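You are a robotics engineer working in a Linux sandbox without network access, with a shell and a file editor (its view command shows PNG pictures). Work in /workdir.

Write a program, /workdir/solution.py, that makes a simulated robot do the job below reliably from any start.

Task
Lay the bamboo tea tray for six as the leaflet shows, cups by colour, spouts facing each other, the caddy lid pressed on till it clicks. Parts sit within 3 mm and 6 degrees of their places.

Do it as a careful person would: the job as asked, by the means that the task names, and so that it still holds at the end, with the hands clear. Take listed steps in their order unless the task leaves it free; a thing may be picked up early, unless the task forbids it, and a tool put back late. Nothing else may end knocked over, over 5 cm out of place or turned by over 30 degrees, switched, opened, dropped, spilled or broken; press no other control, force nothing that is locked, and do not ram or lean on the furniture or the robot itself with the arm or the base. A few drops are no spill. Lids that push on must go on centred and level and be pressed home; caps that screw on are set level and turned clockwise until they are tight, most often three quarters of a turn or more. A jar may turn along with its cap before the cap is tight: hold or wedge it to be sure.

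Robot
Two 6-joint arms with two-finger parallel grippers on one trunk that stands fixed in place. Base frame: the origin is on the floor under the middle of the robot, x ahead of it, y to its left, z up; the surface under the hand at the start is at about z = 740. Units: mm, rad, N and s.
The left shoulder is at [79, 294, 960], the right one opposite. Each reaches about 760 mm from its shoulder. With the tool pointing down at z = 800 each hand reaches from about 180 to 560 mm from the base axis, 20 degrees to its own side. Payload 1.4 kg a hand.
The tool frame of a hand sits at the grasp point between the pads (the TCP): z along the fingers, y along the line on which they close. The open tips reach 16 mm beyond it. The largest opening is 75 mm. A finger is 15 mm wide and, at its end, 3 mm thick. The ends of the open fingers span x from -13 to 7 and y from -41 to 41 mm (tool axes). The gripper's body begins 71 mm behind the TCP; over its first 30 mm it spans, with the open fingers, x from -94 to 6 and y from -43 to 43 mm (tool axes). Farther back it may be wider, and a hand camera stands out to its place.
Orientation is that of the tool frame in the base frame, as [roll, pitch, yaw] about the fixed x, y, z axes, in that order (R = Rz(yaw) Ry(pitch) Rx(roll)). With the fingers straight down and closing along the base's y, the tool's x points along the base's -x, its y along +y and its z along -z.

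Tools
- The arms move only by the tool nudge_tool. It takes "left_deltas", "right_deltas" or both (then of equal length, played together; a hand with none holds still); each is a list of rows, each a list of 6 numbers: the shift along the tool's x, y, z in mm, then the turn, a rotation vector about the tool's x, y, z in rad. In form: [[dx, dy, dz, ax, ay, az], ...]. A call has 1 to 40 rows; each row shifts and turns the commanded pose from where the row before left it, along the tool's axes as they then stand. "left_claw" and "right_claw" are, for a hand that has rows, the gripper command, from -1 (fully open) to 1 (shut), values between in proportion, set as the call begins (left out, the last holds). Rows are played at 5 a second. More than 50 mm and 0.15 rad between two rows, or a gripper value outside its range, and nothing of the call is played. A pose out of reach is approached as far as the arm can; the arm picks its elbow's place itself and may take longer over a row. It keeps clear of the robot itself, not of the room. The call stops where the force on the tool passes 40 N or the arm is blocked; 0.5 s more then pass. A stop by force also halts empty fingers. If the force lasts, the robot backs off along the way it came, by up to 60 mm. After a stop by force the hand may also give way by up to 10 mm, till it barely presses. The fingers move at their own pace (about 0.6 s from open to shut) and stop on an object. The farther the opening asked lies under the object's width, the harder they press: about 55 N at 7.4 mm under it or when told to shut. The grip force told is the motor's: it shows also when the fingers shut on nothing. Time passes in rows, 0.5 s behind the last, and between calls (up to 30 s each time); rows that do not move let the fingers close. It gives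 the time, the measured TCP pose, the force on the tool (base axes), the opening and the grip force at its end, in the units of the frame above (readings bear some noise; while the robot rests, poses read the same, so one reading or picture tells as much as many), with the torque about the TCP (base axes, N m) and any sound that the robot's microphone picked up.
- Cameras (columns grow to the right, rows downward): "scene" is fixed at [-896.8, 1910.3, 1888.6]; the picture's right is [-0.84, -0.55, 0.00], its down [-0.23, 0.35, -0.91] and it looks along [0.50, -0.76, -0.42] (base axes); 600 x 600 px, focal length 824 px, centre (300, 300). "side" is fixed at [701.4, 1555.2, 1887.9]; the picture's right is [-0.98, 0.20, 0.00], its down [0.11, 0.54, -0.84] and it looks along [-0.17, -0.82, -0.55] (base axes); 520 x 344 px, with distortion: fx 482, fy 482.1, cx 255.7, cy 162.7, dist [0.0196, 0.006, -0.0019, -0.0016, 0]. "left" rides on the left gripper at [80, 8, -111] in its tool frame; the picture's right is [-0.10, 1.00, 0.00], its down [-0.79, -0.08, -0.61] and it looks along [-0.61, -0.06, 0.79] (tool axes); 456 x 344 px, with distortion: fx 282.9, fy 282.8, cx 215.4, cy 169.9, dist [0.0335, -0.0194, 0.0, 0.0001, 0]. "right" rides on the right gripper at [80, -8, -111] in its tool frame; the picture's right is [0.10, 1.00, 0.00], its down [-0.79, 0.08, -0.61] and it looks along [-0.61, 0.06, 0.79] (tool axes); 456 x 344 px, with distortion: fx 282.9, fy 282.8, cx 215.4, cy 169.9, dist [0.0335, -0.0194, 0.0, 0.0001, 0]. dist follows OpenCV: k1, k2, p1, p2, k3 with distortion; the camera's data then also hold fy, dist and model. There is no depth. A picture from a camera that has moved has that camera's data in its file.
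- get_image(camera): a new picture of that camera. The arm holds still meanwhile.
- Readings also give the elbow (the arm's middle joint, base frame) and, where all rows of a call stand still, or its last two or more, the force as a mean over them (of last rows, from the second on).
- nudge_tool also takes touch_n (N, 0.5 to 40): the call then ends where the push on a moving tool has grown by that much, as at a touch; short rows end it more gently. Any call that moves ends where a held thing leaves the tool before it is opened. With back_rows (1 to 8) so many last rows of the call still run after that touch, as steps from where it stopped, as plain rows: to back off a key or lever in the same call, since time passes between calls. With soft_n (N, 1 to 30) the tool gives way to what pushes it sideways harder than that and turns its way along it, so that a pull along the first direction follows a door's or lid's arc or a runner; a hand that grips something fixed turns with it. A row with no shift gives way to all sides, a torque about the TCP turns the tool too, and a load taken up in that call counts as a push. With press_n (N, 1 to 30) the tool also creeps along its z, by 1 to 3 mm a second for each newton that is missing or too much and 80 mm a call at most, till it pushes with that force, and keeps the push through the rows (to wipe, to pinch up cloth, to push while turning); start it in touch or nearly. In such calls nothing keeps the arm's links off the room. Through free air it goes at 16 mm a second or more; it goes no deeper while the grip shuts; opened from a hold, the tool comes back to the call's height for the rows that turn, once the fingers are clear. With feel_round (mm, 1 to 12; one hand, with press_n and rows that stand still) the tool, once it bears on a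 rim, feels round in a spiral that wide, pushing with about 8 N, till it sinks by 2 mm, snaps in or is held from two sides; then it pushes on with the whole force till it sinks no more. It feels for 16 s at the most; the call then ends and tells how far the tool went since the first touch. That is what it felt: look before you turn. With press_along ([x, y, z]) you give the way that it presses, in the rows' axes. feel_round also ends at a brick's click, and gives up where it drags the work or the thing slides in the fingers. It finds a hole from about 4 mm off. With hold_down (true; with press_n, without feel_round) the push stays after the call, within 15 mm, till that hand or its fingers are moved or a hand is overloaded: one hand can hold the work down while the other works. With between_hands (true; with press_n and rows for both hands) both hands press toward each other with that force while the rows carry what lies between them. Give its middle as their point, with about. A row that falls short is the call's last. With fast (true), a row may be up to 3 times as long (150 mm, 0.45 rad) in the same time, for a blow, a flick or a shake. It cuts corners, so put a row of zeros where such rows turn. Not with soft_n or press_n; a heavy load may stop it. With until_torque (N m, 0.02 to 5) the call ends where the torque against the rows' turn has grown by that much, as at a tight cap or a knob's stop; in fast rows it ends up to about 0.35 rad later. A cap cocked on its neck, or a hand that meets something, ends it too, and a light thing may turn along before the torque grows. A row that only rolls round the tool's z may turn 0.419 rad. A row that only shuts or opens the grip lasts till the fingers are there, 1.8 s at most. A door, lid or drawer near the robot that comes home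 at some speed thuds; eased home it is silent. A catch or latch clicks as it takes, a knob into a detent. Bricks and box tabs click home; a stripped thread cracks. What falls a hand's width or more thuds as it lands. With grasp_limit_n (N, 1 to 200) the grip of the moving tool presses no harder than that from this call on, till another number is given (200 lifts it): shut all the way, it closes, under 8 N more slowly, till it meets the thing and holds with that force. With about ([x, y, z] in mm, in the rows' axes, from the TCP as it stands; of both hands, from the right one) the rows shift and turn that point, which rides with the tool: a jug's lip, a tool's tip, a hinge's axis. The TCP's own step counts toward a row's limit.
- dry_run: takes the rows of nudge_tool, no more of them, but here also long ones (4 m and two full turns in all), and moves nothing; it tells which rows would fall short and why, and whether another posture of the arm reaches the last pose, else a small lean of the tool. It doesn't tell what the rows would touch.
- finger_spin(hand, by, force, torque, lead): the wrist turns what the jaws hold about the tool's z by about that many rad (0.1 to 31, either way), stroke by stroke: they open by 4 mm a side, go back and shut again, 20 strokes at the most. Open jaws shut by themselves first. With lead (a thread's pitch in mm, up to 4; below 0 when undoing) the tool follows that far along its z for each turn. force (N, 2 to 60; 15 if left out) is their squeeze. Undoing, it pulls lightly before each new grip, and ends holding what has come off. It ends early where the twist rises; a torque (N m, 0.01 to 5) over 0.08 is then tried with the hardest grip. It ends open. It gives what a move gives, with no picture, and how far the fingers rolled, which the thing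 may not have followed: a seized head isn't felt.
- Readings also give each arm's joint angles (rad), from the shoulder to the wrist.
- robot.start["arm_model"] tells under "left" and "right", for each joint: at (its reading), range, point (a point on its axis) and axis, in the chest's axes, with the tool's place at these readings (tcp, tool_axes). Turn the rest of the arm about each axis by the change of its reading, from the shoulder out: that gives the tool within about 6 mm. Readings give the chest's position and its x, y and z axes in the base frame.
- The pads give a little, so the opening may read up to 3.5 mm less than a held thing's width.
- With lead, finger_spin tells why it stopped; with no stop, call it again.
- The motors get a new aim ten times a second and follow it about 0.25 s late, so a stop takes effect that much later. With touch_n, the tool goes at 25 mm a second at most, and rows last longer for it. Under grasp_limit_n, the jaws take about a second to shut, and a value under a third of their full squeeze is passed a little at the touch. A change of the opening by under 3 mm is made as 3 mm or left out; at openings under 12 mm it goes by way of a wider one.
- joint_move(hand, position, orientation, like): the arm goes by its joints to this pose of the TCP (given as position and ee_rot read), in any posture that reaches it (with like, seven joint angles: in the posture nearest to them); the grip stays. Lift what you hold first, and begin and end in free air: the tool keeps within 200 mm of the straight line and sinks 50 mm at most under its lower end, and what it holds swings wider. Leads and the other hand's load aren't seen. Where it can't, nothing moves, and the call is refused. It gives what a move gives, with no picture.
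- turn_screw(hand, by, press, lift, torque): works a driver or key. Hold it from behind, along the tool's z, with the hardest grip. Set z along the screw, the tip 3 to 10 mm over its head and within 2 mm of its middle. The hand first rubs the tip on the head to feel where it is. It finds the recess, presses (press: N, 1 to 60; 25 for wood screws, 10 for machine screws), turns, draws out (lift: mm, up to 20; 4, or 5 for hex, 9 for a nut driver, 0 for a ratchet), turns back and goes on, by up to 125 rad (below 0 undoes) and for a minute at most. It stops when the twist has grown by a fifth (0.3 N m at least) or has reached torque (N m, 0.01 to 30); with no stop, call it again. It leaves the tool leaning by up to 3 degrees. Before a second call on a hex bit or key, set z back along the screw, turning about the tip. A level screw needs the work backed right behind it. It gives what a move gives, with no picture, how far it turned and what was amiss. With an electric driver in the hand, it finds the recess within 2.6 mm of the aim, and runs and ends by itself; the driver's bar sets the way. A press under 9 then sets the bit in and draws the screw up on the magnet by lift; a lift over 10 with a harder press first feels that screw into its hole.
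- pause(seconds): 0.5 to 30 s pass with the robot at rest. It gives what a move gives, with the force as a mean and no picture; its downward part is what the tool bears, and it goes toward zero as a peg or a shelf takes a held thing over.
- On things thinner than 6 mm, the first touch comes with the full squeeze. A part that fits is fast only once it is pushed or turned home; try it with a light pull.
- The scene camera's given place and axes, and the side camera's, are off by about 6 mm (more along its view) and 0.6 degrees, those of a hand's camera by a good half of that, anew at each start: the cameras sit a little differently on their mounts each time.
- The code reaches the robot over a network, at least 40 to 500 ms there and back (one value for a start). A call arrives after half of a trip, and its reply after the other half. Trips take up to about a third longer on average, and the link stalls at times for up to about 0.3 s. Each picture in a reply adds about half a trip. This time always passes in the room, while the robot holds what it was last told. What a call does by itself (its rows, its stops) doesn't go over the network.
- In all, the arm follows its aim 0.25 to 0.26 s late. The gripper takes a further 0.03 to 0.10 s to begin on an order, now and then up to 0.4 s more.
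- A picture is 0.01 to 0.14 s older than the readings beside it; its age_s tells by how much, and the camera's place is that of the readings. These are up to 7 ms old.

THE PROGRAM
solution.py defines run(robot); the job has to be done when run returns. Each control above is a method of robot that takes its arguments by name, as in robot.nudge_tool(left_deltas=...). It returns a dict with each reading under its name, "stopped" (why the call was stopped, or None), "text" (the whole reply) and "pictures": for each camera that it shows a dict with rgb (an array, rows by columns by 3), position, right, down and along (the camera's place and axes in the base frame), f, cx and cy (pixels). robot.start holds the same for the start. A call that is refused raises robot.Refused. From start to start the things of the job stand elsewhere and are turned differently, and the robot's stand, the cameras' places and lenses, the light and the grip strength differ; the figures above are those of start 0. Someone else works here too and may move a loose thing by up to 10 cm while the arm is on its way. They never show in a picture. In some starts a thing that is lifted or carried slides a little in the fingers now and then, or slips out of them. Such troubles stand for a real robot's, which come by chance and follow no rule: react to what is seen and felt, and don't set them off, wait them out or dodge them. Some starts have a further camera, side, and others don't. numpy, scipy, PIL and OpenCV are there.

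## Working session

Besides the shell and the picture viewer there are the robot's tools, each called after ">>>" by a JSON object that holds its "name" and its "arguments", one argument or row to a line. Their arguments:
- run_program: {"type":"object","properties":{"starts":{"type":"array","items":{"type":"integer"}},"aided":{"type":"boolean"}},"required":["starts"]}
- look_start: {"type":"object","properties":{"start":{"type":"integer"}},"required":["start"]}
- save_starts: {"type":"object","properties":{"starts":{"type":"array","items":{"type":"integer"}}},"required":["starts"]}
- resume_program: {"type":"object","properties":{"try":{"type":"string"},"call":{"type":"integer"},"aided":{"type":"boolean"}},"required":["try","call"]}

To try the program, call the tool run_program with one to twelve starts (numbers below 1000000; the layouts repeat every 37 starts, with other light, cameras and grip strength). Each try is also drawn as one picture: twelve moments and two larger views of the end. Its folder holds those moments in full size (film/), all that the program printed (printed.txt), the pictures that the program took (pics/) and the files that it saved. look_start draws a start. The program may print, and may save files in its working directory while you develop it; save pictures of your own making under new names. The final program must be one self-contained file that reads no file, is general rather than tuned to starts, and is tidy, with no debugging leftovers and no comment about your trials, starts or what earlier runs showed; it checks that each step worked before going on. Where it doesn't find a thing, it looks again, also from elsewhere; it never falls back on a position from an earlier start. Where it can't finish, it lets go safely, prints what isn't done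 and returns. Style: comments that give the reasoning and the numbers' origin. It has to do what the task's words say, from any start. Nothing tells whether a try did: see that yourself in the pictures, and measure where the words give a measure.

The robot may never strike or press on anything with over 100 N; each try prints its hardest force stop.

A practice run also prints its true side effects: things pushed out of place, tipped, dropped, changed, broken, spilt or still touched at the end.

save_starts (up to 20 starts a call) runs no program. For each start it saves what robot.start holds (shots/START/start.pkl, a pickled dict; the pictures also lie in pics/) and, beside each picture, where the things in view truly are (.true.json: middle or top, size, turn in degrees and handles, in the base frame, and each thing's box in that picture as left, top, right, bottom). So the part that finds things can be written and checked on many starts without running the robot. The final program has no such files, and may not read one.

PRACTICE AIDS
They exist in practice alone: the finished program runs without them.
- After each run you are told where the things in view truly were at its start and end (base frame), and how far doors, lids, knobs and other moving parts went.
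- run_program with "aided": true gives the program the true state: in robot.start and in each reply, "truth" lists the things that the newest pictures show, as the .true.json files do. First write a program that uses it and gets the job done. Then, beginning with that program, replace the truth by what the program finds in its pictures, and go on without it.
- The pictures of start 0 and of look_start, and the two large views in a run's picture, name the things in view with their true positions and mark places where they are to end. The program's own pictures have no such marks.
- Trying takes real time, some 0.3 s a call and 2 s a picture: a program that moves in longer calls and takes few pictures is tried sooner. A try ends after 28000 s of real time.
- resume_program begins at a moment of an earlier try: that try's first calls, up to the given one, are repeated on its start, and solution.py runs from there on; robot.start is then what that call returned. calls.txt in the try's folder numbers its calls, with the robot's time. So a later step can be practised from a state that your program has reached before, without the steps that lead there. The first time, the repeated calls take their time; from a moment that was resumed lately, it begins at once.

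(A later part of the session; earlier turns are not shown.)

```bash
cd /workdir && cat src/55_finding.py src/60_room.py src/65_planning.py
```

```text
# ---------------------------------------------------------------------------
# Finding parts: blobs of their colour are tried against their outline.
# ---------------------------------------------------------------------------

ON_TABLE = (10, 10, 0.3, 0.003, 0.003, 0.2)  # spread of a pose that is known to stand on a level surface


def tint_map(pictures, colour, xs, ys, height):
    """Over a level grid: the weighted sum of the pictures' likeness to a colour, and the sum of weights."""
    tinted, weight = 0.0, 0.0
    for picture in pictures:
        pixels, visible, distance = picture.from_above(xs, ys, height)
        share = visible * (300 / np.maximum(distance, 200)) ** 3
        tinted, weight = tinted + share * picture.tint(colour, pixels), weight + share
    return tinted, weight


def blobs(pictures, kind, area, floor):
    """Places in the area (x from, x to, y from, y to) that show a body of this kind's colour and size, best first."""
    pitch, score = 3.0, 0.0
    xs, ys = np.arange(*area[:2], pitch, np.float32), np.arange(*area[2:], pitch, np.float32)
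    for height, radius in kind.discs:
        tinted, weight = tint_map(pictures, kind.colour, xs, ys, floor + height)
        out = np.hypot(*np.mgrid[-15:16, -15:16]) * pitch / radius
        for region, sign in ((out < 0.9, 1), ((out > 1.15) & (out < 1.5), -1)):
            region = region / region.sum()
            score += sign * cv2.filter2D(tinted, -1, region) / (cv2.filter2D(weight, -1, region) + 0.03)
    score /= len(kind.discs)
    peaks = np.argwhere((score == cv2.dilate(score, np.ones((9, 9)))) & (score > 0.15))
    peaks = sorted(peaks, key=lambda peak: -score[tuple(peak)])
    return [upright([xs[row], ys[column], floor]) for row, column in peaks]


def tinted_share(pictures, thing, points_in, scene):
    """The mean likeness to the thing's colour over its visible points, as chosen by `points_in(picture)`."""
    tinted, count = 0.0, 0
    for picture in pictures:
        tool = picture.tool()
        seen = apply(inverse(picture.camera()) @ thing.pose(tool), points_in(picture))
        seen = seen[picture.shows(picture.project(seen)) & (seen[:, 2] > 30)]
        seen = seen[picture.unhidden(seen, [other for other in scene if other is not thing], tool)]
        if len(seen):
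            tinted += picture.tint(KINDS[thing.name].colour, picture.project(seen)).sum()
            count += len(seen)
    return tinted / max(count, 1)


def turn_to_fit(pictures, thing, scene):
    """Turn a pot or pitcher about its axis until handle and spout lie on its colour and edges."""
    start, trials = thing.pose(), []
    beads = thing.shape.beads[:, [0, 0, 1]] * [1, 0, 1]
    for yaw in np.arange(0, 2 * math.pi, 0.1):
        thing.put(start @ upright([0, 0, 0], yaw), ON_TABLE)
        trials.append((tinted_share(pictures, thing, lambda _: beads, scene), yaw))
    peaks = [trial for i, trial in enumerate(trials) if trial[0] >= max(trials[i - 1], trials[(i + 1) % len(trials)])[0]]
    fits = []
    for _, yaw in sorted(peaks, reverse=True)[:3]:
        thing.put(start @ upright([0, 0, 0], yaw), ON_TABLE)
        fit(pictures, [thing], [thing.error], FINE, scene)
        fits.append((merit(*support(pictures, thing, scene)), thing.pose()))
    thing.put(max(fits, key=lambda one: one[0])[1], ON_TABLE)


def colour_share(pictures, thing, scene):
    """How much of the area just inside the thing's outline has its colour."""
    middle = UP * np.mean(KINDS[thing.name].discs, axis=0)[0]
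    return tinted_share(pictures, thing, lambda picture: middle + 0.7 * (picture.outline(thing)[0] - middle), scene)


def best_views(pictures, thing, scene, count=4):
    """The nearest pictures that show the thing."""
    place = thing.pose()[:3, 3]
    pictures = sorted(pictures, key=lambda picture: np.linalg.norm(picture.camera()[:3, 3] - place))
    return list(itertools.islice((picture for picture in pictures if len(picture.outline(thing, scene)[0]) >= 12), count))


def try_out(pictures, name, guess, scene):
    """Fit a part of this kind near the guess; returns it and the pictures that show it best."""
    thing = Thing(name, KINDS[name].shape, guess, ON_TABLE)
    pictures = best_views(pictures, thing, scene)
    if thing.shape.tubes:
        # Handle and spout pull a blob aside, and would mislead the fit while their direction is unknown.
        body, fits = Thing(name, Turned(thing.shape.profile, thing.shape.marks)), []
        for shift in np.vstack([np.zeros(3), 8 * circle(4)]):
            body.put(shifted(guess, shift), ON_TABLE)
            fit(pictures, [body], [body.error], COARSE[2:], scene)
            fits.append((merit(*support(pictures, body, scene)), body.pose()))
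        score, thing.rest = max(fits, key=lambda one: one[0])
        if score > 0:
            turn_to_fit(pictures, thing, scene)
    else:
        fit(pictures, [thing], [thing.error], COARSE[2:], scene)
    thing.put(thing.pose(), ON_TABLE)
    return thing, pictures


def overlap(a, b):
    return flat_distance(a.pose(), b.pose()) < 0.8 * (a.shape.radius + b.shape.radius)


def find_parts(pictures, wanted, room, floor=TABLE):
    """Parts of the wanted kinds (name: how many) that stand at this level and are not yet known.

    Guesses are taken in the order of their merit, and each edge in a picture counts for one thing only."""
    scene, standing = room.things, room.standing()
    area = (room.near - 40, room.FAR, room.right - 40, room.left + 40)
    trials, parts = [], []
    for name, count in wanted.items():
        guesses = [guess for guess in blobs(pictures, KINDS[name], area, floor)
                   if room.bears(guess) and all(flat_distance(guess, thing.pose()) > 25 for thing in standing)]
        # Other kinds of the same colour take up some of the best places.
        rivals = sum(kind.count for other, kind in KINDS.items() if other != name and kind.colour == KINDS[name].colour)
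        trials += [try_out(pictures, name, guess, scene) for guess in guesses[:count + rivals + 2]]
    unclaimed = {picture: np.ones(picture.free.shape, np.float32) for picture in pictures}

    def claim(thing):
        for picture in pictures:
            pixels, shares = picture.bears_out(thing, scene + parts)
            for column, row in pixels[shares > 0.3].round().astype(int).tolist():
                cv2.circle(unclaimed[picture], (column, row), 3, 0, -1)

    def worth(thing, views):
        found = total = 0
        for picture in views:
            pixels, shares = picture.bears_out(thing, scene + parts)
            if len(shares):
                found += shares @ picture.colours(pixels[None], unclaimed[picture]).ravel().clip(0, 1)
                total += len(shares)
        return merit(found * min(1.0, colour_share(views, thing, scene + parts) / 0.4), total)

    for thing in standing:
        claim(thing)
    queue = [(worth(*trial), trial) for trial in trials]
    while queue:
        queue.sort(key=lambda entry: entry[0])
        _, (thing, views) = queue.pop()
        if (sum(part.name == thing.name for part in parts) == wanted[thing.name]
                or any(overlap(thing, other) for other in standing + parts)):
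            continue
        score = worth(thing, views)
        if queue and 4 < score < queue[-1][0]:
            queue.append((score, (thing, views)))
        elif score > 4:
            parts.append(thing)
            claim(thing)
    return parts


# ---------------------------------------------------------------------------
# The room: what stands where, and how far a hand keeps from it.
# ---------------------------------------------------------------------------

# Spheres (x, y, z, radius) in the tool frame round the gripper's body and the wrist, with some mm to spare.
HAND_BALLS = np.array([(x, y, -86, 19) for x in (-80, -56, -32, -8) for y in (-29, 0, 29)]
                      + [(-44, 0, -135, 56), (-82, 0, -160, 48), (-44, 0, -185, 50), (35, 0, -111, 14)], float)
CAMERA_RADIUS = 23.0
ON_TRAY = (0.7, 0.7, 0.4, 0.006, 0.006, 0.03)  # spread of a pose that was seen in its seat


class Room:
    FAR = 830.0  # no hand reaches a thing beyond this x
    WALL = 18.0  # the wall stands this far beyond the table's right end
    ORGANISER = 60.0  # height of the box at the left
    LEAFLET = 212.0  # half its width; it leans back by 45 degrees
    PLATFORM = np.array([150.0, 430.0, 835.0])  # front, half width and top of the plate that bears the arms

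    ARM_BASES = np.array([(60, 300, 1015, 72), (60, -300, 1015, 72)], float)
    OTHER_ARM = 290.0  # the parked arm keeps beyond this distance from the middle

    def __init__(self, tray):
        self.tray = tray
        holder = Thing("holder", HOLDER, pose([*Tray.HOLDER, Tray.DECK]), (0.01,) * 6, tray=tray)
        self.things = [tray, holder]

    def measure(self, pictures):
        """Find the table's edges, the organiser and the leaflet by their colours."""
        pitch = 4.0
        xs, ys = np.arange(100, 960, pitch, np.float32), np.arange(-760, 700, pitch, np.float32)

        def shares(colour):
            tinted, weight = tint_map(pictures, colour, xs, ys, TABLE)
            return np.float32((tinted + 0.0005) / (weight + 0.001))

        grey, wood, bamboo = shares("grey") - 0.5, shares("table"), shares("bamboo")
        middle, beside = (xs > 280) & (xs < 640), ys > self.tray.pose()[1, 3] + 220
        self.right = ys[np.cumsum(grey[middle].sum(0)[ys < -350]).argmax()] + pitch / 2
        self.near = xs[np.cumsum(grey[:, abs(ys) < 350].sum(1)[xs < 400]).argmax()] + pitch / 2
        self.left = ys[beside][np.cumsum((wood - bamboo)[middle].sum(0)[beside]).argmax()]
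        # The leaflet's foot is a white strip with bare table before and beside it.
        grey[(xs < self.near + 40)[:, None] | (ys < self.right + 8)] = -0.5
        grid = np.stack(np.meshgrid(np.arange(-24, 25), np.arange(-64, 65), [0], indexing="ij"), -1)[:, :, 0] * pitch
        trials = []
        for yaw in np.arange(-0.36, 0.37, 0.03):
            x, y, _ = np.abs(grid @ rot([0, 0, yaw]) - [10, 0, 0]).T
            strip = (x < 10) & (y < self.LEAFLET)
            template = np.float32(2 * strip) - ((x < 22) & (y < self.LEAFLET + 30) & ((grid @ rot([0, 0, yaw])).T[0] < 20))
            _, score, _, (column, row) = cv2.minMaxLoc(cv2.matchTemplate(grey, template.T, cv2.TM_CCORR))
            trials.append((score, upright([xs[row + 24], ys[column + 64], TABLE], yaw)))
        self.leaflet = max(trials, key=lambda trial: trial[0])[1]

    def standing(self):
        return [thing for thing in self.things[1:] if not thing.hand]

    def bears(self, place, margin=0.0):
        """Whether there is table, or the tray's deck, under this pose, with a margin all round."""
        x, y, z = place[:3, 3]
        beside_tray = (np.abs(apply(inverse(self.tray.pose()), [x, y, z])[:2]) - Tray.HALF).max()
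        if on_tray(place):
            return beside_tray < -margin
        behind, across, _ = apply(inverse(self.leaflet), [x, y, z])
        return (min(x - self.near, self.FAR - x, y - self.right, self.left - y, beside_tray) > margin
                and max(-behind, abs(across) - self.LEAFLET) > margin)

    def columns(self, but=()):
        """Upright cylinders (x, y, top, radius) round everything that stands about."""
        columns = [self.ARM_BASES]
        for thing in self.standing():
            if thing not in but:
                there, (x, radius, top) = thing.pose(), thing.shape.tops.T
                columns.append(np.column_stack([apply(there, np.column_stack([x, 0 * x, top])), radius]))
        return np.vstack(columns)

    def gaps(self, balls, columns, low=0):
        """Each sphere's distance from all else; the first `low` ones may come down to the table or the deck."""
        x, y, z, radius = balls.T
        under = z - radius - TABLE
        columns = columns[np.hypot(*(columns[:, :2] - balls[0, :2]).T) < 260]
        apart = np.hypot(x[:, None] - columns[:, 0], y[:, None] - columns[:, 1]) - radius[:, None] - columns[:, 3]
        things = np.maximum(apart, under[:, None] + TABLE - columns[:, 2]).min(1, initial=np.inf)
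        beside_tray = (np.abs(apply(inverse(self.tray.pose()), balls[:, :3])[:, :2]) - Tray.HALF).max(1) - radius
        may_sink = np.arange(len(balls)) < low
        tray = np.where(may_sink & (beside_tray < -8), np.inf, np.maximum(beside_tray, under - Tray.RIM))
        behind, across, _ = apply(inverse(self.leaflet), balls[:, :3]).T
        leaflet = np.maximum((z - TABLE - behind) / math.sqrt(2), np.abs(across) - self.LEAFLET) - radius
        platform = np.maximum(np.maximum(x - self.PLATFORM[0], np.abs(y) - self.PLATFORM[1]), z - self.PLATFORM[2])
        return np.min([things, tray, leaflet, platform - radius - 8, np.where(may_sink, np.inf, under),
                       y - radius - self.right + self.WALL,
                       np.maximum(self.left - y - radius, under - self.ORGANISER)], axis=0)

    def clearance(self, arm, tool, width, columns, low=False, held=None):
        """How far the hand, with what it holds, keeps from all else; if `low`, the fingers may be at the table."""
        balls = hand_balls(arm, tool, width)
        if held:
            balls = np.vstack([balls, part_balls(held.shape, held.pose(tool))])
        gaps = self.gaps(balls, columns, len(finger_balls(round(width))) if low else 0)
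        return np.minimum(gaps, arm.sign * balls[:, 1] - balls[:, 3] + self.OTHER_ARM).min()


def on_tray(there):
    return there[2, 3] > TABLE + Tray.FLOOR / 2


@functools.lru_cache
def finger_balls(width):
    return Fingers(width).balls()


def hand_balls(arm, tool, width):
    balls = np.vstack([finger_balls(round(width)), HAND_BALLS, [*arm.told_mount[:3, 3], CAMERA_RADIUS]])
    return np.column_stack([apply(tool, balls[:, :3]), balls[:, 3]])


def part_balls(shape, there):
    """Spheres whose lowest points lie on the part's undersides."""
    x, radius, under = shape.undersides.T
    return np.column_stack([apply(there, np.column_stack([x, 0 * x, under])) + np.outer(radius, UP), radius])


# ---------------------------------------------------------------------------
# Planning: which arm holds a part how, so that it can both take it and set it down.
# ---------------------------------------------------------------------------

# The jaws stay level, so the tilt at which a part is taken is the one at which it is set down.
TILTS = np.array([-0.3, -0.15, 0, 0.1, 0.2, 0.3, 0.4, 0.5, 0.6, 0.7, 0.78, 0.86, 0.94, 1.02, 1.1, 1.2])
HEADINGS = np.arange(48) * 2 * math.pi / 48  # counted from the part's own x
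PLAY = 7.0  # room between each open finger and the part
HOVER = 45.0  # least height above a grasp from which the part is looked at
RUN_UP = 20.0  # height above a seat's mouth from which a part is lowered in one go
SAFE_LEVEL = TABLE + 108  # above the brush in its holder, and so above anything that may have been moved unseen
AWKWARD = 4.0  # above this cost, setting the part down on the way is considered

# The tilt and the headings are indices; `spot` is where the part is set down if not in its seat.
Move = namedtuple("Move", "cost arm tilt pick_heading put_heading spot")


def opening_for(kind):
    return min(OPENING, kind.width + 2 * PLAY)


def hover_for(kind):
    return max(HOVER, kind.shape.height - kind.tips + 15)


def grasp_pose(kind, there, heading, tilt):
    """The tool's pose for holding a part that stands `there`, with its axis through the middle of the pads."""
    ahead = np.interp(tilt, [-0.3, 0, 0.35], [-4, 1, 7])
    height = kind.tips + 16.6 * math.cos(tilt) + 5 * abs(math.sin(tilt))
    middle = apply(there, UP * (kind.tips + 5)) + UP * (height - kind.tips - 5)
    return tool_pose(middle - [ahead * math.cos(heading), ahead * math.sin(heading), 0], heading, tilt)


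def grasp_costs(room, arm, part, there, depth=0.0, own_clearance=True, as_held=False):
    """For each tilt and heading, how awkward it is to hold the part there, `depth` down in a seat.

    The cost is infinite where it can't be done. `as_held` keeps the part as it is in the fingers now."""
    kind, costs = KINDS[part.name], np.full((len(TILTS), len(HEADINGS)), np.inf)
    columns = room.columns(but=[part])
    x, radius, top = part.shape.tops[part.shape.tops[:, 0] != 0].T
    if own_clearance:
        columns = np.vstack([columns, np.column_stack([apply(there, np.column_stack([x, 0 * x, top])), radius])])
    # What the part sits in lies right under the fingertips by design.
    columns = columns[np.hypot(*(columns[:, :2] - there[:2, 3]).T) > 8]
    footing, lift = inverse(arm.footing()), max(hover_for(kind), depth + RUN_UP) * UP
    grip = inverse(part.pose(np.eye(4))) if as_held else None
    for j, heading in enumerate(HEADINGS + yaw_of(there)):
        for i, tilt in [(slice(None), math.acos(-grip[2, 2]))] if as_held else enumerate(TILTS):
            tool = upright(there[:3, 3], heading - heading_of(grip)) @ grip if as_held else grasp_pose(kind, there, heading, tilt)
            q = arm.joints(footing @ tool)
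            spare = min((q - JOINT_LOW).min(), (JOINT_HIGH - q).min())
            if spare < 0.02 or not arm.reaches(shifted(tool, lift)):
                continue
            gap = room.clearance(arm, tool, opening_for(kind), columns, low=True)
            if gap > 1:
                # A tilted camera sees the table badly; a nearly straight elbow and a turned wrist steer badly.
                costs[i, j] = (3 * (tilt - 0.1) ** 2 + 0.25 * q[5] ** 2 + 0.5 * q[4] ** 2
                               + 10 * max(0, 0.45 - spare) ** 2 + 12 / gap ** 1.5)
    return costs


def best_move(arm, part, pick_costs, put_costs, spot=None):
    """The cheapest pair of grasps; a part with a spout has to be held the same way at both ends."""
    if part.shape.tubes:
        i, j = np.unravel_index((pick_costs + put_costs).argmin(), pick_costs.shape)
        k = j
    else:
        i = (pick_costs.min(1) + put_costs.min(1)).argmin()
        j, k = pick_costs[i].argmin(), put_costs[i].argmin()
    return Move(pick_costs[i, j] + put_costs[i, k], arm, i, j, k, spot)


def cheapest(moves):
    return min(moves, key=lambda move: move.cost)


def free_spots(room, part):
    """Bare places on the table and on the tray's deck, spread out, the roomiest first."""
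    tray, columns = room.tray.pose(), room.columns(but=[part])
    grid = [upright([x, y, TABLE]) for x in range(220, 700, 20) for y in range(-420, 421, 20)]
    # The flat stretches of the deck between the recesses.
    grid += [upright(apply(tray, [x, y, Tray.DECK])) for x in (-46, 46) for y in (-56, 26)]
    rooms = [((np.hypot(*(columns[:, :2] - spot[:2, 3]).T) - columns[:, 3]).min(), spot)
             for spot in grid if room.bears(spot, part.shape.radius + 15)]
    spots = []
    for free, spot in sorted(rooms, key=lambda entry: -entry[0]):
        if free > part.shape.extent + 8 and all(flat_distance(spot, other) > 70 for other in spots):
            spots.append(spot)
    return spots


def by_way_of_spot(room, part, pick_costs, put_costs):
    """The first leg of the cheapest way by a spot where the part is set down and taken anew, by either arm.

    The costs are given for each arm. If no way leads on to the seat, any spot that can be reached is named."""
    ways = []
    for spot in free_spots(room, part):
        costs = {arm: grasp_costs(room, arm, part, spot, own_clearance=False) for arm in put_costs}
        down = {part.hand: grasp_costs(room, part.hand, part, spot, own_clearance=False, as_held=True)} if part.hand else costs
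        for turn in range(0, len(HEADINGS), 2) if part.shape.tubes else [0]:
            there = spot @ upright([0, 0, 0], HEADINGS[turn])
            first = cheapest(best_move(arm, part, cost, np.roll(down[arm], -turn, axis=1), there)
                             for arm, cost in pick_costs.items())
            onward = [best_move(arm, part, np.roll(costs[arm], -turn, axis=1), cost).cost for arm, cost in put_costs.items()]
            ways.append(first._replace(cost=first.cost + min(onward + [100]) + 1))
    return cheapest(ways) if ways else Move(np.inf, *[None] * 5)


def raised(arm, tool, level):
    """The pose straight above this one at the level, or as near to it as the arm reaches."""
    for rise in np.arange(level - tool[2, 3], 0, -10):
        if arm.reaches(shifted(tool, rise * UP)):
            return shifted(tool, rise * UP)
    return tool


def route(room, arm, goal, width):
    """Joint readings for a way up, across and down to the goal that keeps 20 mm from everything if it can."""
    start, columns, ways = arm.aim(), room.columns(), []
    safe = SAFE_LEVEL + max(17, start[2, 3] - apply(start, arm.foot())[2])
    for level in [safe, safe + 25, safe + 50] + [0] * (flat_distance(start, goal) < 30):
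        ends = raised(arm, start, level), raised(arm, goal, level)
        first, last = (arm.reading_for(end) for end in ends)
        # An arch of the shoulder lifts the hand and draws it in, away from the wall and the leaflet.
        for arch in (0.0, 0.2, 0.4):
            def at(share):
                lift = arch * math.sin(math.pi * share) * np.array([0, -1, 0, 1, 0, 0])
                return np.clip(first + share * (last - first) + lift, JOINT_LOW - 0.1, JOINT_HIGH + 0.05)

            tools = [arm.tool_at(at(share)) for share in np.linspace(0, 1, 21)]
            gaps = np.array([room.clearance(arm, tool, width, columns, held=arm.holds) for tool in tools])
            length = sum(max(np.linalg.norm(b[:3, 3] - a[:3, 3]), 320 * np.linalg.norm(turn_of(a[:3, :3].T @ b[:3, :3])))
                         for a, b in zip(tools, tools[1:]))
            climb = ends[0][2, 3] - start[2, 3] + ends[1][2, 3] - goal[2, 3]
            ways.append(((np.maximum(20 - gaps, 0) ** 2).sum() + 0.05 * (length + climb), gaps.min(), ends,
                         [at(share) for share in paced(length, 38)]))
    _, gap, ends, across = min(ways, key=lambda way: way[0])
    if gap < -5:
        raise Trouble("there is no free way")
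    up = arm.line(start, ends[0], 30) if ends[0] is not start else []
    down = arm.line(ends[1], goal, 30) if ends[1] is not goal else []
    return up + across + down
```

```bash
cd /workdir && cat src/70_watching.py 
```

```text
# ---------------------------------------------------------------------------
# Keeping track: the first survey, a look before each step, and the search for what has gone.
# ---------------------------------------------------------------------------

# Views for the left arm (place, heading, tilt, opening), mirrored for the right one. The first show the
# tray from differing postures, the others the table beside it; shut fingers hide other strips than open ones.
SURVEY = [((300, 140, 965), -0.55, 0.05, 75), ((340, -30, 900), -0.25, 0.3, 75), ((440, 130, 920), -1.3, 0.1, 75),
          ((520, 190, 915), 0.9, 0.2, 13), ((480, 290, 920), 0.0, 0.25, 13), ((320, 320, 970), 0.0, 0.05, 13),
          ((310, 190, 960), 1.25, 0.0, 13), ((430, 370, 930), 0.0, 0.1, 75), ((250, 370, 950), 0.0, -0.1, 75)]
# Spreads of poses: of the tray and a part as last seen, of a part in the fingers, of one just let go.
TRAY_SEEN = (1.5, 1.5, 0.1, 0.0005, 0.0005, 0.005)
SEEN = (1.5, 1.5, 0.3, 0.003, 0.003, 0.03)
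IN_HAND = (2, 2, 2, 0.03, 0.03, 0.05)
LET_GO = (3, 3, 3, 0.06, 0.06, 0.1)
# The arms work lower down than they were calibrated, where their model errs by some mm more.
AT_WORK = Picture.SLACK * [1, 1, 1, 1.5, 1.5, 1.5, 30, 15, 15]
# The share of its outline that a picture bears out is above 0.5 for a thing that is there and below 0.3 if not.
PRESENT, ABSENT = 0.42, 0.33


def borne_out(pictures, thing, scene):
    found, total = support(pictures, thing, scene)
    return found / max(total, 1)


def refit(picture, thing, scene, spread, guesses):
    """Fit a thing by itself from several first guesses, and keep the result if the picture bears it out."""
    rest, error, trials = thing.rest, thing.error, []
    for guess in guesses:
        thing.put(rest @ small(error.value) @ guess, spread)
        fit([picture], [thing], [thing.error], COARSE[1:], scene)
        found, total = support([picture], thing, scene)
        trials.append((found / max(total, 15), thing.rest @ small(thing.error.value)))
        if trials[-1][0] > 0.65:
            break
    share, best = max(trials, key=lambda trial: trial[0])
    thing.rest, thing.error = (best, Unknown(error.spread)) if share > PRESENT else (rest, error)
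    return share > PRESENT


class Watcher:
    """Knows where everything is, and moves the hands about among it."""

    def __init__(self, robot):
        self.robot, self.arms = robot, [Arm(robot, "left"), Arm(robot, "right")]
        self.room = None
        self.doubted = []  # things that a picture did not show where they were
        self.last_seen = []  # places near which something has to be looked for

    def picture(self, arm):
        return Picture(arm, self.robot.get_image(camera=arm.name)["pictures"][arm.name])

    def survey(self):
        """Calibrate both arms and find the tray and the parts; False if the pictures don't agree."""
        self.room, pictures, trays = None, [], []
        views = {arm: [self.picture(arm)] for arm in self.arms}
        self.arms[1].glide(self.arms[1].park)
        for arm in self.arms:
            for (x, y, z), heading, tilt, width in SURVEY:
                arm.glide(tool_pose([x, y * arm.sign, z], heading * arm.sign, tilt), claw=claw_for(width))
                views[arm].append(self.picture(arm))
            arm.glide(arm.park)
            calibrate_mount(arm, views[arm])
            trays.append(calibrate_joints(arm, views[arm]))
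            pictures += views[arm]
        if any(seen is None for seen in trays) or flat_distance(*trays) > 25:
            return False
        # Each arm's errors are bent until it sees the tray midway between the two findings.
        common = upright((trays[0][:3, 3] + trays[1][:3, 3]) / 2, yaw_of(blend(*trays, 0.5)))
        tray = Thing("tray", Tray())
        for arm, seen in zip(self.arms, trays):
            tray.put(seen, (0.1, 0.1, 0.1, 0.0005, 0.0005, 0.0005))
            offset = inverse(seen) @ common
            tray.error.mean = np.concatenate([offset[:3, 3], turn_of(offset[:3, :3])])
            fit(views[arm], [tray], [tray.error, arm.joint_error] + [one.slack for one in views[arm]], (6, 6, 4, 3))
            calibrate_colour(arm, views[arm], tray)
        tray.put(common, TRAY_SPREAD)
        self.room = Room(tray)
        self.adjust(pictures, FINE)
        # A tray that was moved meanwhile leaves some pictures at odds with the rest.
        if any(total > 100 and found < PRESENT * total for found, total in (support([one], tray) for one in pictures)):
            return False
        self.room.measure(pictures)
        for _ in range(2):
            if self.find_missing(pictures):
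                self.adjust(pictures, COARSE[2:])
        for thing in self.room.things:
            if not thing.tray:
                thing.put(thing.pose(), TRAY_SEEN if thing is tray else SEEN)
        return True

    def adjust(self, pictures, reaches):
        """Fit all things and both arms' errors to all pictures at once."""
        things = self.room.things
        unknowns = [thing.error for thing in things] + [picture.slack for picture in pictures]
        unknowns += [error for arm in self.arms for error in (arm.joint_error, arm.mount_error)]
        fit(pictures, things, unknowns, reaches, things, fingers=True)

    def missing(self):
        names = [thing.name for thing in self.room.things]
        return {name: kind.count - names.count(name) for name, kind in KINDS.items() if names.count(name) < kind.count}

    def find_missing(self, pictures, floors=(TABLE,)):
        """Add the missing parts that these pictures show, and return them."""
        room, known = self.room, len(self.room.things)
        for floor in floors:
            wanted = {name: count for name, count in self.missing().items() if KINDS[name].colour}
            room.things += find_parts(pictures, wanted, room, floor) if wanted else []
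        # The brush has the table's colour; it is found by its stand.
        for stand in [thing for thing in room.things if thing.name == "brush stand" and "brush" in self.missing()]:
            brush = Thing("brush", BRUSH, shifted(stand.pose(), 5 * UP), (1.5, 1.5, 0.5, 0.04, 0.04, 0.1))
            views = best_views(pictures, brush, room.things)
            fit(views, [brush], [brush.error], FINE, room.things)
            if borne_out(views, brush, room.things) > 0.3:
                room.things.append(brush)
        return room.things[known:]

    def look(self, arm, focus=None):
        """Take a picture and bring up to date where the hand is, how it holds its part, and all in view.

        Only the `focus` is followed if it has moved by more than a few mm; other things are then put in doubt."""
        picture, scene, held = self.picture(arm), self.room.things, arm.holds
        slack, verdicts = picture.slack, {}
        slack.value, slack.spread = arm.local_error.copy(), AT_WORK
        if held:
            across = inverse(held.rest)[:3, 1]  # a part slides down in the fingers, or swings about their pads
            guesses = [pose(), pose(-6 * UP), pose(-12 * UP)] + [pose(axes=rot(turn * across)) for turn in (-0.2, 0.2)]
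            verdicts[held] = borne_out([picture], held, scene) > 0.65 or refit(picture, held, scene, LET_GO, guesses)
        in_view = [thing for thing in scene if not thing.hand and len(picture.outline(thing, scene)[0]) >= 12]
        fit([picture], in_view, [slack], COARSE[1:], scene)
        if np.linalg.norm((picture.tool() - arm.tool())[:3, 3]) > 9:  # more than the arm errs by: a thing has moved
            slack.value = arm.local_error.copy()
        if focus:
            guesses = [pose()] + [pose(6 * way) for way in circle(4)]
            verdicts[focus] = refit(picture, focus, scene, np.maximum(focus.error.spread, ON_TABLE), guesses)
        in_view = [thing for thing in in_view + [held] if thing and verdicts.get(thing, True)]
        before = {thing: thing.error.value.copy() for thing in in_view}
        fit([picture], in_view, [slack] + [thing.error for thing in in_view], FINE, scene)
        arm.local_error = slack.value
        for thing in in_view:
            found, total = support([picture], thing, scene)
            near = np.linalg.norm(picture.camera()[:3, 3] - thing.pose()[:3, 3]) < 400 or thing is self.room.tray
            if found < ABSENT * total:
                thing.error.value = before[thing]
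            if near and total >= 40 and not ABSENT * total < found < PRESENT * total:
                verdicts.setdefault(thing, found > PRESENT * total)
        self.doubted = [thing for thing in self.doubted if thing not in verdicts]
        self.doubted += [thing for thing, there in verdicts.items() if not there and (thing.false_alarms < 2 or thing is focus)]
        return picture

    def check(self, arm, focus=None):
        """Look, and break off the step if anything that matters to it is not where it was."""
        self.look(arm, focus)
        for thing in self.doubted:
            if not arm.holds or thing.hand or thing.tray or thing is self.room.tray:
                raise Trouble("the " + thing.name + " is not where it was")

    def travel(self, arm, goal, width=None):
        """Park the other arm and move this one to a pose, setting the opening of its empty fingers."""
        for other in self.arms:
            if other is not arm and flat_distance(other.tool(), other.park) > 25:
                self.drive(other, other.park)
        self.drive(arm, goal, width)

    def drive(self, arm, goal, width=None):
        if flat_distance(arm.tool(), goal) > 60:
            arm.local_error = np.zeros(9)  # it held for the old posture only
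        options = {} if width is None or arm.holds else {"claw": claw_for(width)}
        self.went(arm, arm.follow(route(self.room, arm, goal, max(arm.width, width or 0)), **options))

    def went(self, arm, completed):
        """Check a move: that the part is still in the fingers, and that nothing stopped the arm."""
        part = arm.holds
        if part and not completed:
            arm.grip(0)  # gives empty fingers the time to shut
        if part and arm.width < KINDS[part.name].width / 2:
            self.last_seen.append(part.pose())
            self.room.things.remove(part)
            arm.holds = part.hand = None
            raise Trouble("the " + part.name + " slipped out of the fingers")
        if not completed:
            raise Trouble("the " + arm.name + " arm was stopped")

    def view_of(self, place, arm):
        """A pose from which the camera sees the table round a place ahead of the fingertips."""
        way = place[:2, 3] - arm.base[:2]
        heading = math.atan2(way[1], way[0])
        for back, tilt in ((95, 0.1), (40, -0.05), (130, 0.2), (170, 0.3), (230, 0.4), (290, 0.55)):
            tool = tool_pose([*place[:2, 3] - back * way / np.linalg.norm(way), 930], heading, tilt)
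            if arm.reaches(tool) and self.room.clearance(arm, tool, OPENING, self.room.columns(), held=arm.holds) > 15:
                return tool

    def look_at(self, place, focus=None):
        """Look at a place with the nearer arm (or the one that holds a part); None if it can't be seen."""
        arm = next((arm for arm in self.arms if arm.holds), self.arms[int(place[1, 3] < 0)])
        tool = self.view_of(place, arm)
        if tool is not None:
            self.travel(arm, tool, OPENING)
            return self.look(arm, focus)

    def relocate_tray(self, picture):
        """Find the tray anew; what lies on it has gone along."""
        tray = self.room.tray
        guesses = [inverse(tray.pose()) @ guess for guess in tray_guesses(picture, 3)]
        guesses = [guess for guess in guesses if abs(yaw_of(guess)) < 0.9]
        picture.slack.value = np.zeros(9)
        picture.arm.local_error = np.zeros(9)
        return refit(picture, tray, self.room.things, TRAY_SPREAD, guesses + [pose()])

    def look_for(self, thing):
        """Look at a thing in doubt, a second time from aside if it doesn't show; returns the pictures."""
        pictures = []
        for offset in np.vstack([np.zeros(3), 60 * circle(4)]):
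            if thing in self.doubted and self.room.tray not in self.doubted and len(pictures) < 2:
                picture = self.look_at(shifted(thing.pose(), offset), thing)
                pictures += [picture] if picture else []
        return pictures

    def search(self, wanted):
        """Clear up all doubts and look for what is missing: near its last place first, then all over the table.

        The wide search is made only while one of the `wanted` kinds is missing."""
        room, pictures = self.room, []
        for _ in range(3):
            for offset in np.vstack([np.zeros(3), 60 * circle(4)]) if room.tray in self.doubted else []:
                picture = self.look_at(shifted(room.tray.pose(), offset))
                if picture and self.relocate_tray(picture):
                    self.doubted.clear()
                    break
            if room.tray in self.doubted:
                raise Trouble("the tray can't be found")
            for thing in [thing for thing in dict.fromkeys(self.doubted) if thing in room.things[2:]]:
                views = [] if thing.hand else self.look_for(thing)
                if room.tray in self.doubted:
                    break
                if views and thing in self.doubted:
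                    pictures += views
                    self.last_seen.append(thing.pose())
                    room.things.remove(thing)
                thing.false_alarms += 1
                self.doubted = [other for other in self.doubted if other is not thing]
        self.doubted.clear()
        places = [shifted(place, offset) for offset in np.vstack([np.zeros(3), 70 * circle(4)]) for place in self.last_seen]
        wide = [pose([x, y * sign, TABLE]) for sign in (1, -1) for x, y in
                ((300, 200), (300, 400), (480, 420), (620, 380), (600, 200), (450, 250), (420, 20), (620, 20))]
        self.last_seen = []
        for number, place in enumerate(places + wide):
            if not self.missing() or (number >= len(places) and not set(wanted) & set(self.missing())):
                break
            picture = self.look_at(place)
            pictures += [picture] if picture else []
            for part in self.find_missing(pictures, (TABLE, TABLE + Tray.DECK)):
                part.move(part.pose(), SEEN, tray=room.tray if on_tray(part.pose()) else None)
```

```bash
cd /workdir && cat src/80_handling.py src/90_job.py
```

```text
# ---------------------------------------------------------------------------
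# Handling: taking a part, setting it down or into its seat, pressing the caddy's lid home.
# ---------------------------------------------------------------------------

SQUEEZE = 25  # N; ample for the heaviest part, and gentle to the thin ones
OVERSHOOT = 2.5  # a part is lowered this much too far, which the soft arm turns into about 1 N
NEAR_ENOUGH = 2.4  # the task's 3 mm, less what a picture may err by
FINGERTIPS = np.array([2.0, 0.0, 16.6])


class Seat:
    """Where a part belongs: a place on the tray, or a height in the part of the seat `under` it.

    The part goes in by `depth` and has `play` to each side."""

    def __init__(self, name, place, depth, play, under=None, yaw=0.0):
        self.name, self.rest, self.depth, self.play, self.under = name, upright(place, yaw), depth, play, under
        self.part = None

    def nominal(self, tray):
        return (self.under.nominal(tray) if self.under else tray.pose()) @ self.rest

    def pose(self, tray):
        return self.under.part.pose() @ self.rest if self.under and self.under.part else self.nominal(tray)

    def mouth(self, tray):
        """Where to aim the part's foot: off the middle by enough that errors don't add up in a stack."""
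        there = self.pose(tray)
        back = (self.nominal(tray) - there)[:3, 3] * [1, 1, 0]
        length = np.linalg.norm(back) + 1e-9
        return shifted(there, self.depth * UP + back / length * np.clip(length + self.play - NEAR_ENOUGH, 0, self.play) / 2)


class Handler(Watcher):
    def __init__(self, robot):
        super().__init__(robot)
        self.grasp = None  # the move by which the held part was taken
        self.failed = []  # (part, move) of grasps that have not worked

    def give_up_grasp(self, part, reason):
        self.failed.append((part, self.grasp))
        raise Trouble(reason)

    def pick(self, part, move):
        arm, kind, planned, self.grasp = move.arm, KINDS[part.name], part.pose(), move
        heading, tilt = HEADINGS[move.pick_heading] + yaw_of(planned), TILTS[move.tilt]
        grasp = grasp_pose(kind, planned, heading, tilt)
        self.travel(arm, raised(arm, grasp, grasp[2, 3] + hover_for(kind)), opening_for(kind))
        self.check(arm, part)
        if flat_distance(part.pose(), planned) > 6 or (part.shape.tubes and abs(yaw_of(inverse(planned) @ part.pose())) > 0.12):
            raise Trouble("the " + part.name + " has been moved")
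        place = grasp_pose(kind, part.pose(), heading, tilt)[:3, 3]
        try:
            # Each stage corrects what the one before has missed by.
            for height, pace in ((hover_for(kind) - 18, 12), (9, 12), (0, 5)):
                self.went(arm, arm.glide(arm.bringing(ORIGIN, place + height * UP), pace))
                if height < 10 and np.linalg.norm(arm.tool()[:3, 3] - place - height * UP) > 6:
                    self.doubted.append(part)
                    self.give_up_grasp(part, "a finger has met something")
            arm.grip(0, grasp_limit_n=SQUEEZE)
            if abs(arm.width - kind.width) > 6:
                arm.grip(opening_for(kind))
                self.doubted.append(part)
                self.give_up_grasp(part, "the fingers have missed the " + part.name)
            # Shutting has centred the part between the pads.
            tool, there = arm.tool(), part.pose()
            aside = (apply(there, UP * kind.tips) - tool[:3, 3]) @ tool[:3, 1]
            part.move(shifted(there, -aside * tool[:3, 1]), IN_HAND, hand=arm)
            arm.holds, part.false_alarms = part, 0
        finally:
            self.rise(arm)

    def rise(self, arm):
        """Lift the hand straight up, slowly at first."""
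        start = arm.aim()
        top = raised(arm, start, start[2, 3] + HOVER)
        self.went(arm, arm.follow([arm.reading_for(blend(start, top, share))
                                   for share in (0.05, 0.14, 0.3, 0.52, 0.78, 0.95, 1)]))

    def holding_over(self, arm, there, heading):
        """The tool's pose that has the held part upright at `there`.

        A round part is turned for the tool's heading. The wrist is left at rest if the part leans by only a degree."""
        part = arm.holds
        grip = inverse(part.pose(np.eye(4)))
        tool = upright(there[:3, 3], yaw_of(there) if part.shape.tubes else heading - heading_of(grip)) @ grip
        turn = turn_of(arm.aim()[:3, :3] @ tool[:3, :3].T)
        if math.hypot(turn[0], turn[1]) < 0.02 and abs(turn[2]) < (0.035 if part.shape.tubes else 0.07):
            return arm.bringing(arm.foot(), there[:3, 3])
        return tool

    def run_up(self, arm, tool):
        """A step of azimuth and elbow with which to begin the way down to this pose.

        Joints that would hardly move on that way stick where they happen to be. Taken back by this step first,
        they come in from a known side each time, and so follow even small corrections."""
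        top, columns = arm.reading_for(shifted(tool, RUN_UP * UP)), self.room.columns()
        bend = (arm.reading_for(tool) - top)[2]
        more = math.copysign(max(0.03 - abs(bend), 0), bend)
        steps = [np.array([swing, 0, elbow, -elbow, 0, 0]) for elbow in (more, 0) for swing in (0.015, -0.015)]
        return max(steps, key=lambda step: min(6, self.room.clearance(
            arm, arm.tool_at(top - step), arm.width, columns, held=arm.holds)))

    def bring_over(self, arm, goal, heading):
        """Carry the held part to above `goal()`, with a look from over all things and one from close by.

        Returns the run-up for the way down."""
        planned = self.holding_over(arm, goal(), heading)
        self.travel(arm, raised(arm, planned, planned[2, 3] + max(SAFE_LEVEL - goal()[2, 3], 2 * RUN_UP)))
        self.check(arm)
        tool = self.holding_over(arm, goal(), heading)
        if np.linalg.norm(turn_of(planned[:3, :3].T @ tool[:3, :3])) > 0.12:
            raise Trouble("the " + arm.holds.name + " has swung in the fingers")
        step = self.run_up(arm, tool)
        self.went(arm, arm.glide(arm.tool_at(arm.reading_for(shifted(tool, RUN_UP * UP)) - step), 15))
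        self.check(arm)
        return step

    def dip(self, arm, tool, depth, step):
        """Come up if need be, and from a run-up go `depth` below this pose in one go: stops add scatter."""
        here, top = arm.aim(), shifted(tool, RUN_UP * UP)
        out = arm.line(here, shifted(here, max(tool[2, 3] + 10 - here[2, 3], 0) * UP), 9)
        first = arm.reading_for(top)
        down = arm.line(top, shifted(tool, -depth * UP), 6)
        self.went(arm, arm.follow(out + [first - step, first - step, first] + down, touching=True))

    def sink(self, arm, floor, lowest, rim):
        """Lower the held part on to `lowest` over the floor as long as it follows; returns its height.

        Until its foot is well below the `rim` the steps are short, in case it stands on that."""
        height = arm.holds.pose()[2, 3] - floor
        for _ in range(6):
            if height < max(lowest, 0) + 1:
                break
            drop = min(height - lowest, 5 if height > rim - 2.5 else 20)
            self.went(arm, arm.glide(shifted(arm.aim(), -drop * UP), 5, touching=True))
            before, height = height, arm.holds.pose()[2, 3] - floor
            if before - height < 1:
                break
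        return height

    def let_go(self, arm):
        part, arm.holds = arm.holds, None
        part.move(part.pose(), LET_GO)
        arm.grip(min(OPENING, arm.width + 12))
        self.rise(arm)

    def set_down(self, part, move):
        """Set the held part down on a free spot."""
        arm, heading, level = move.arm, HEADINGS[move.put_heading] + yaw_of(move.spot), move.spot[2, 3]
        step = self.bring_over(arm, lambda: move.spot, heading)
        self.dip(arm, self.holding_over(arm, move.spot, heading), OVERSHOOT, step)
        if self.sink(arm, level, -OVERSHOOT, 0) > 4:
            self.rise(arm)
            raise Trouble("something is in the way of the " + part.name)
        self.let_go(arm)
        there = part.pose()
        part.move(upright([*there[:2, 3], level], yaw_of(there)), SEEN, tray=self.room.tray if on_tray(there) else None)

    def insert(self, part, move, seat):
        """Lower the held part into its seat and let go; where it meets the rim, it is lifted and aimed anew."""
        arm, tray = move.arm, self.room.tray
        heading = HEADINGS[move.put_heading] + yaw_of(seat.pose(tray))
        step = self.bring_over(arm, lambda: seat.mouth(tray), heading)
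        lowest = max(-OVERSHOOT, seat.depth - KINDS[part.name].tips + 0.5)  # the fingertips stay above the rim
        for attempt in range(14):
            self.dip(arm, self.holding_over(arm, seat.mouth(tray), heading), min(seat.depth - lowest, 7), step)
            self.check(arm)
            there, floor = part.pose(), seat.pose(tray)[2, 3]
            miss = flat_distance(there, seat.pose(tray))
            enters = miss < seat.play + 0.2 or there[2, 3] < floor + seat.depth - 2.5
            near = max(miss, flat_distance(there, seat.nominal(tray))) < NEAR_ENOUGH + 0.1 * max(attempt - 5, 0)
            turned = part.shape.tubes and abs(yaw_of(inverse(seat.pose(tray)) @ there)) > 0.06
            if (enters and near and not turned
                    and self.sink(arm, floor, lowest, seat.depth) < max(lowest, 0) + min(seat.depth / 2, 5)):
                self.let_go(arm)
                return part.move(upright([*part.pose()[:2, 3], floor], yaw_of(part.pose())), LET_GO, tray=tray)
        self.rise(arm)
        self.give_up_grasp(part, "the " + part.name + " does not go into its seat")

    def sits(self, arm, part, seat):
        """Look whether the part is down in its seat, within the task's 3 mm and 6 degrees.

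        One picture hardly tells how far off a slim part is, so the test is whether
        it shows the part in the seat about as well as in the pose that fits best."""
        picture, tray = self.look(arm, part), self.room.tray
        if part in self.doubted:
            return False
        scene, there, place = [thing for thing in self.room.things if thing is not part], part.pose(), seat.pose(tray)
        seated = Thing(part.name, part.shape, upright(place[:3, 3], yaw_of(there)), (seat.play / 2,) * 2 + ON_TRAY[2:])
        fit([picture], [seated], [seated.error], (6,) + FINE, scene)
        if (borne_out([picture], seated, scene) < 0.8 * borne_out([picture], part, scene)
                or flat_distance(seated.pose(), place) > 2.9
                or (part.shape.tubes and abs(yaw_of(inverse(place) @ seated.pose())) > 0.085)):
            return False
        part.move(upright([*seated.pose()[:2, 3], place[2, 3]], yaw_of(seated.pose())), ON_TRAY, tray=tray)
        return True

    def press(self, lid):
        """Push on the lid's middle with the shut fingertips, step by step harder; True if it has clicked."""
        costs = {arm: grasp_costs(self.room, arm, lid, lid.pose()) for arm in self.arms}
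        move = cheapest(best_move(arm, lid, cost, cost) for arm, cost in costs.items())
        arm, heading = move.arm, HEADINGS[move.pick_heading] + yaw_of(lid.pose())

        def top(height):
            return apply(lid.pose(), lid.shape.height * UP) + height * UP

        self.travel(arm, tool_pose(top(30), heading, TILTS[move.tilt]) @ pose(-FINGERTIPS), 0)
        self.check(arm, lid)
        for _ in range(3):
            for height in (18, 6):
                self.went(arm, arm.glide(arm.bringing(FINGERTIPS, top(height)), 6))
            if np.linalg.norm((apply(arm.tool(), FINGERTIPS) - top(0))[:2]) < 2:
                break
        self.went(arm, arm.glide(arm.bringing(FINGERTIPS, top(-2)), 5, touching=True))
        clicked = False
        for force in range(4, 37, 4):  # push fits take up to 30 N, and the robot stops at 40
            completed = arm.push(FINGERTIPS, force)
            if clicked or not completed:  # one step after the click, the lid is surely home
                break
            clicked = "snap" in arm.heard or "click" in arm.heard
        if completed:
            arm.push(FINGERTIPS, force / 2)
            arm.push(FINGERTIPS, 0)
        for _ in range(3):
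            if apply(arm.tool(), FINGERTIPS)[2] < top(25)[2]:
                self.rise(arm)
        return clicked


# ---------------------------------------------------------------------------
# The job, in the leaflet's order.
# ---------------------------------------------------------------------------

LID_TRAVEL = 1.5  # the caddy's lid rests this much higher until it has clicked


def leaflet_steps():
    """The seats, step by step. Heights, depths and plays follow from the parts' shapes."""
    sunk = Tray.DECK - Tray.FLOOR
    recesses = [(x, y, Tray.FLOOR) for x, y, _ in Tray.RECESSES]
    teapot = Seat("teapot", recesses[0], sunk, 2.2)
    infuser = Seat("infuser", 19.5 * UP, 42.4, 2.0, teapot)
    teapot_lid = Seat("teapot lid", 36.9 * UP, 7.4, 2.1, infuser)
    pitcher = Seat("pitcher", recesses[1], sunk, 1.9, yaw=math.pi)  # its spout faces the teapot's
    strainer = Seat("strainer", 49 * UP, 9, 2.0, pitcher)
    caddy = Seat("caddy", recesses[2], sunk, 1.45)
    caddy_lid = Seat("caddy lid", (54 + LID_TRAVEL) * UP, 9.8 - LID_TRAVEL, 1.0, caddy)
    brush = Seat("brush", (*Tray.HOLDER, Tray.FLOOR), 21.1, 0.85)
    stands = [Seat("stand", recess, sunk, 1.75) for recess in recesses[3:]]
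    colours = "green", "white", "blue", "blue", "green", "white"  # the middle row, then the near one, from the left
    cups = [Seat(colour + " cup", 12 * UP, 4, 2.3, stand) for colour, stand in zip(colours, stands)]
    return [[teapot], [infuser], [teapot_lid], [pitcher], [strainer], [caddy], [caddy_lid], [brush], stands, cups]


class Job(Handler):
    def __init__(self, robot):
        super().__init__(robot)
        self.steps = leaflet_steps()
        self.seats = [seat for step in self.steps for seat in step]
        self.clicked = False

    def pick_costs(self, part):
        """For each arm, the costs of taking the part; one that is held stays in that grasp."""
        if part.hand:
            costs = np.full((len(TILTS), len(HEADINGS)), np.inf)
            costs[self.grasp.tilt, self.grasp.pick_heading] = 0
            return {part.hand: costs}
        costs = {arm: grasp_costs(self.room, arm, part, part.pose()) for arm in self.arms}
        for move in [move for other, move in self.failed if other is part]:
            costs[move.arm] += 1.5 * (np.cos(HEADINGS - HEADINGS[move.pick_heading]) > 0.9)
        return costs

    def put_costs(self, seat):
        part, there = Thing(seat.name, KINDS[seat.name].shape), seat.pose(self.room.tray)
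        return {arm: grasp_costs(self.room, arm, part, there, seat.depth) for arm in self.arms}

    def plan(self, seat, later):
        """A part for this seat and its move, such that the step's later seats can be served too."""
        seated = [other.part for other in self.seats]
        parts = [thing for thing in self.room.things if thing.name == seat.name and thing not in seated]
        if not parts:
            raise Trouble("no " + seat.name + " can be found")
        parts = [part for part in parts if part.hand] or parts
        seats = [seat] + [other for other in later if other.name == seat.name and not other.part][:len(parts) - 1]
        picks, puts = {part: self.pick_costs(part) for part in parts}, {one: self.put_costs(one) for one in seats}
        moves = {(part, one): cheapest(best_move(arm, part, costs, puts[one][arm]) for arm, costs in picks[part].items())
                 for part in parts for one in seats}
        part = min(itertools.permutations(parts, len(seats)),
                   key=lambda order: sum(min(moves[pair].cost, 2 * AWKWARD) for pair in zip(order, seats)))[0]
        move = moves[part, seat]
        if part.hand:
            as_held = grasp_costs(self.room, part.hand, part, seat.pose(self.room.tray), seat.depth, as_held=True)
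            failed = any(grasp is self.grasp for _, grasp in self.failed)
            move = best_move(part.hand, part, picks[part][part.hand], as_held + (np.inf if failed else 0))
        if move.cost > AWKWARD:
            move = cheapest([move, by_way_of_spot(self.room, part, picks[part], puts[seat])])
        if move.cost > (1000 if part.hand else 100):
            raise Trouble("the " + seat.name + " can't be brought to its seat")
        return part, move

    def catch_up(self, wanted):
        """Look for what has gone or is in doubt, and note which seats that leaves empty."""
        if self.doubted or self.last_seen or set(wanted) & set(self.missing()):
            self.search(wanted)
        for seat in self.seats:
            if seat.part and (seat.part not in self.room.things
                              or flat_distance(seat.part.pose(), seat.pose(self.room.tray)) > 4):
                seat.part = None

    def fill(self, seat, later):
        """Bring a part to this seat, looking and planning anew after anything that goes wrong."""
        for _ in range(10):
            try:
                self.catch_up([seat.name])
                if seat.under and not seat.under.part:
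                    break
                part, move = self.plan(seat, later)
                if not part.hand:
                    self.pick(part, move)
                if move.spot is not None:
                    self.set_down(part, move)
                    continue
                self.insert(part, move, seat)
                if self.sits(move.arm, part, seat):
                    seat.part = part
                    return
                print("The " + part.name + " does not sit; trying again.")
            except Trouble as trouble:
                print(f"Trying again, as {trouble}.")
        self.empty_hands()

    def close_caddy(self, lid):
        for _ in range(3):
            try:
                self.catch_up([])
                if self.clicked or lid not in self.room.things:
                    return
                if self.press(lid):
                    self.clicked = True
                    lid.move(shifted(lid.pose(), -LID_TRAVEL * UP), ON_TRAY, tray=self.room.tray)
            except Trouble as trouble:
                print(f"Trying again, as {trouble}.")

    def empty_hands(self):
        """Set down what a hand still holds: on a free spot, or failing that on whatever is under it."""
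        for arm in self.arms:
            for _ in range(3):
                try:
                    if arm.holds:
                        self.doubted.clear()
                        move = by_way_of_spot(self.room, arm.holds, self.pick_costs(arm.holds), {})
                        if move.cost < np.inf:
                            self.set_down(arm.holds, move)
                except Trouble as trouble:
                    print(f"Trying again, as {trouble}.")
            if arm.holds:
                part = arm.holds
                arm.glide(shifted(arm.aim(), (TABLE - part.pose()[2, 3]) * UP), 5, touching=True, touch_n=8)
                self.let_go(arm)
                self.doubted.append(part)

    def inspect(self):
        """Look the tray over, quarter by quarter."""
        for x, y in ((-80, 70), (-60, -60), (60, -60), (80, 70)):
            self.look_at(self.room.tray.pose() @ pose([x, y, 0]))
        self.catch_up([])

    def undone(self):
        return [seat.name for seat in self.seats if not seat.part] + ["the caddy lid's click"] * (not self.clicked)

    def do(self):
        if not any(self.survey() for _ in range(3)):
            print("Not done: the tray was not found.")
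            return
        for _ in range(2):
            for step in self.steps:
                for number, seat in enumerate(step):
                    if not seat.part:
                        self.fill(seat, step[number + 1:])
                    if seat.part and seat.name == "caddy lid":
                        self.close_caddy(seat.part)
            with contextlib.suppress(Trouble):
                self.inspect()
            if not self.undone():
                break
        for arm in self.arms:
            with contextlib.suppress(Trouble):
                self.drive(arm, arm.park)
        print("Not done: " + ", ".join(self.undone()) + "." if self.undone() else "The tray is laid.")


def run(robot):
    Job(robot).do()
```

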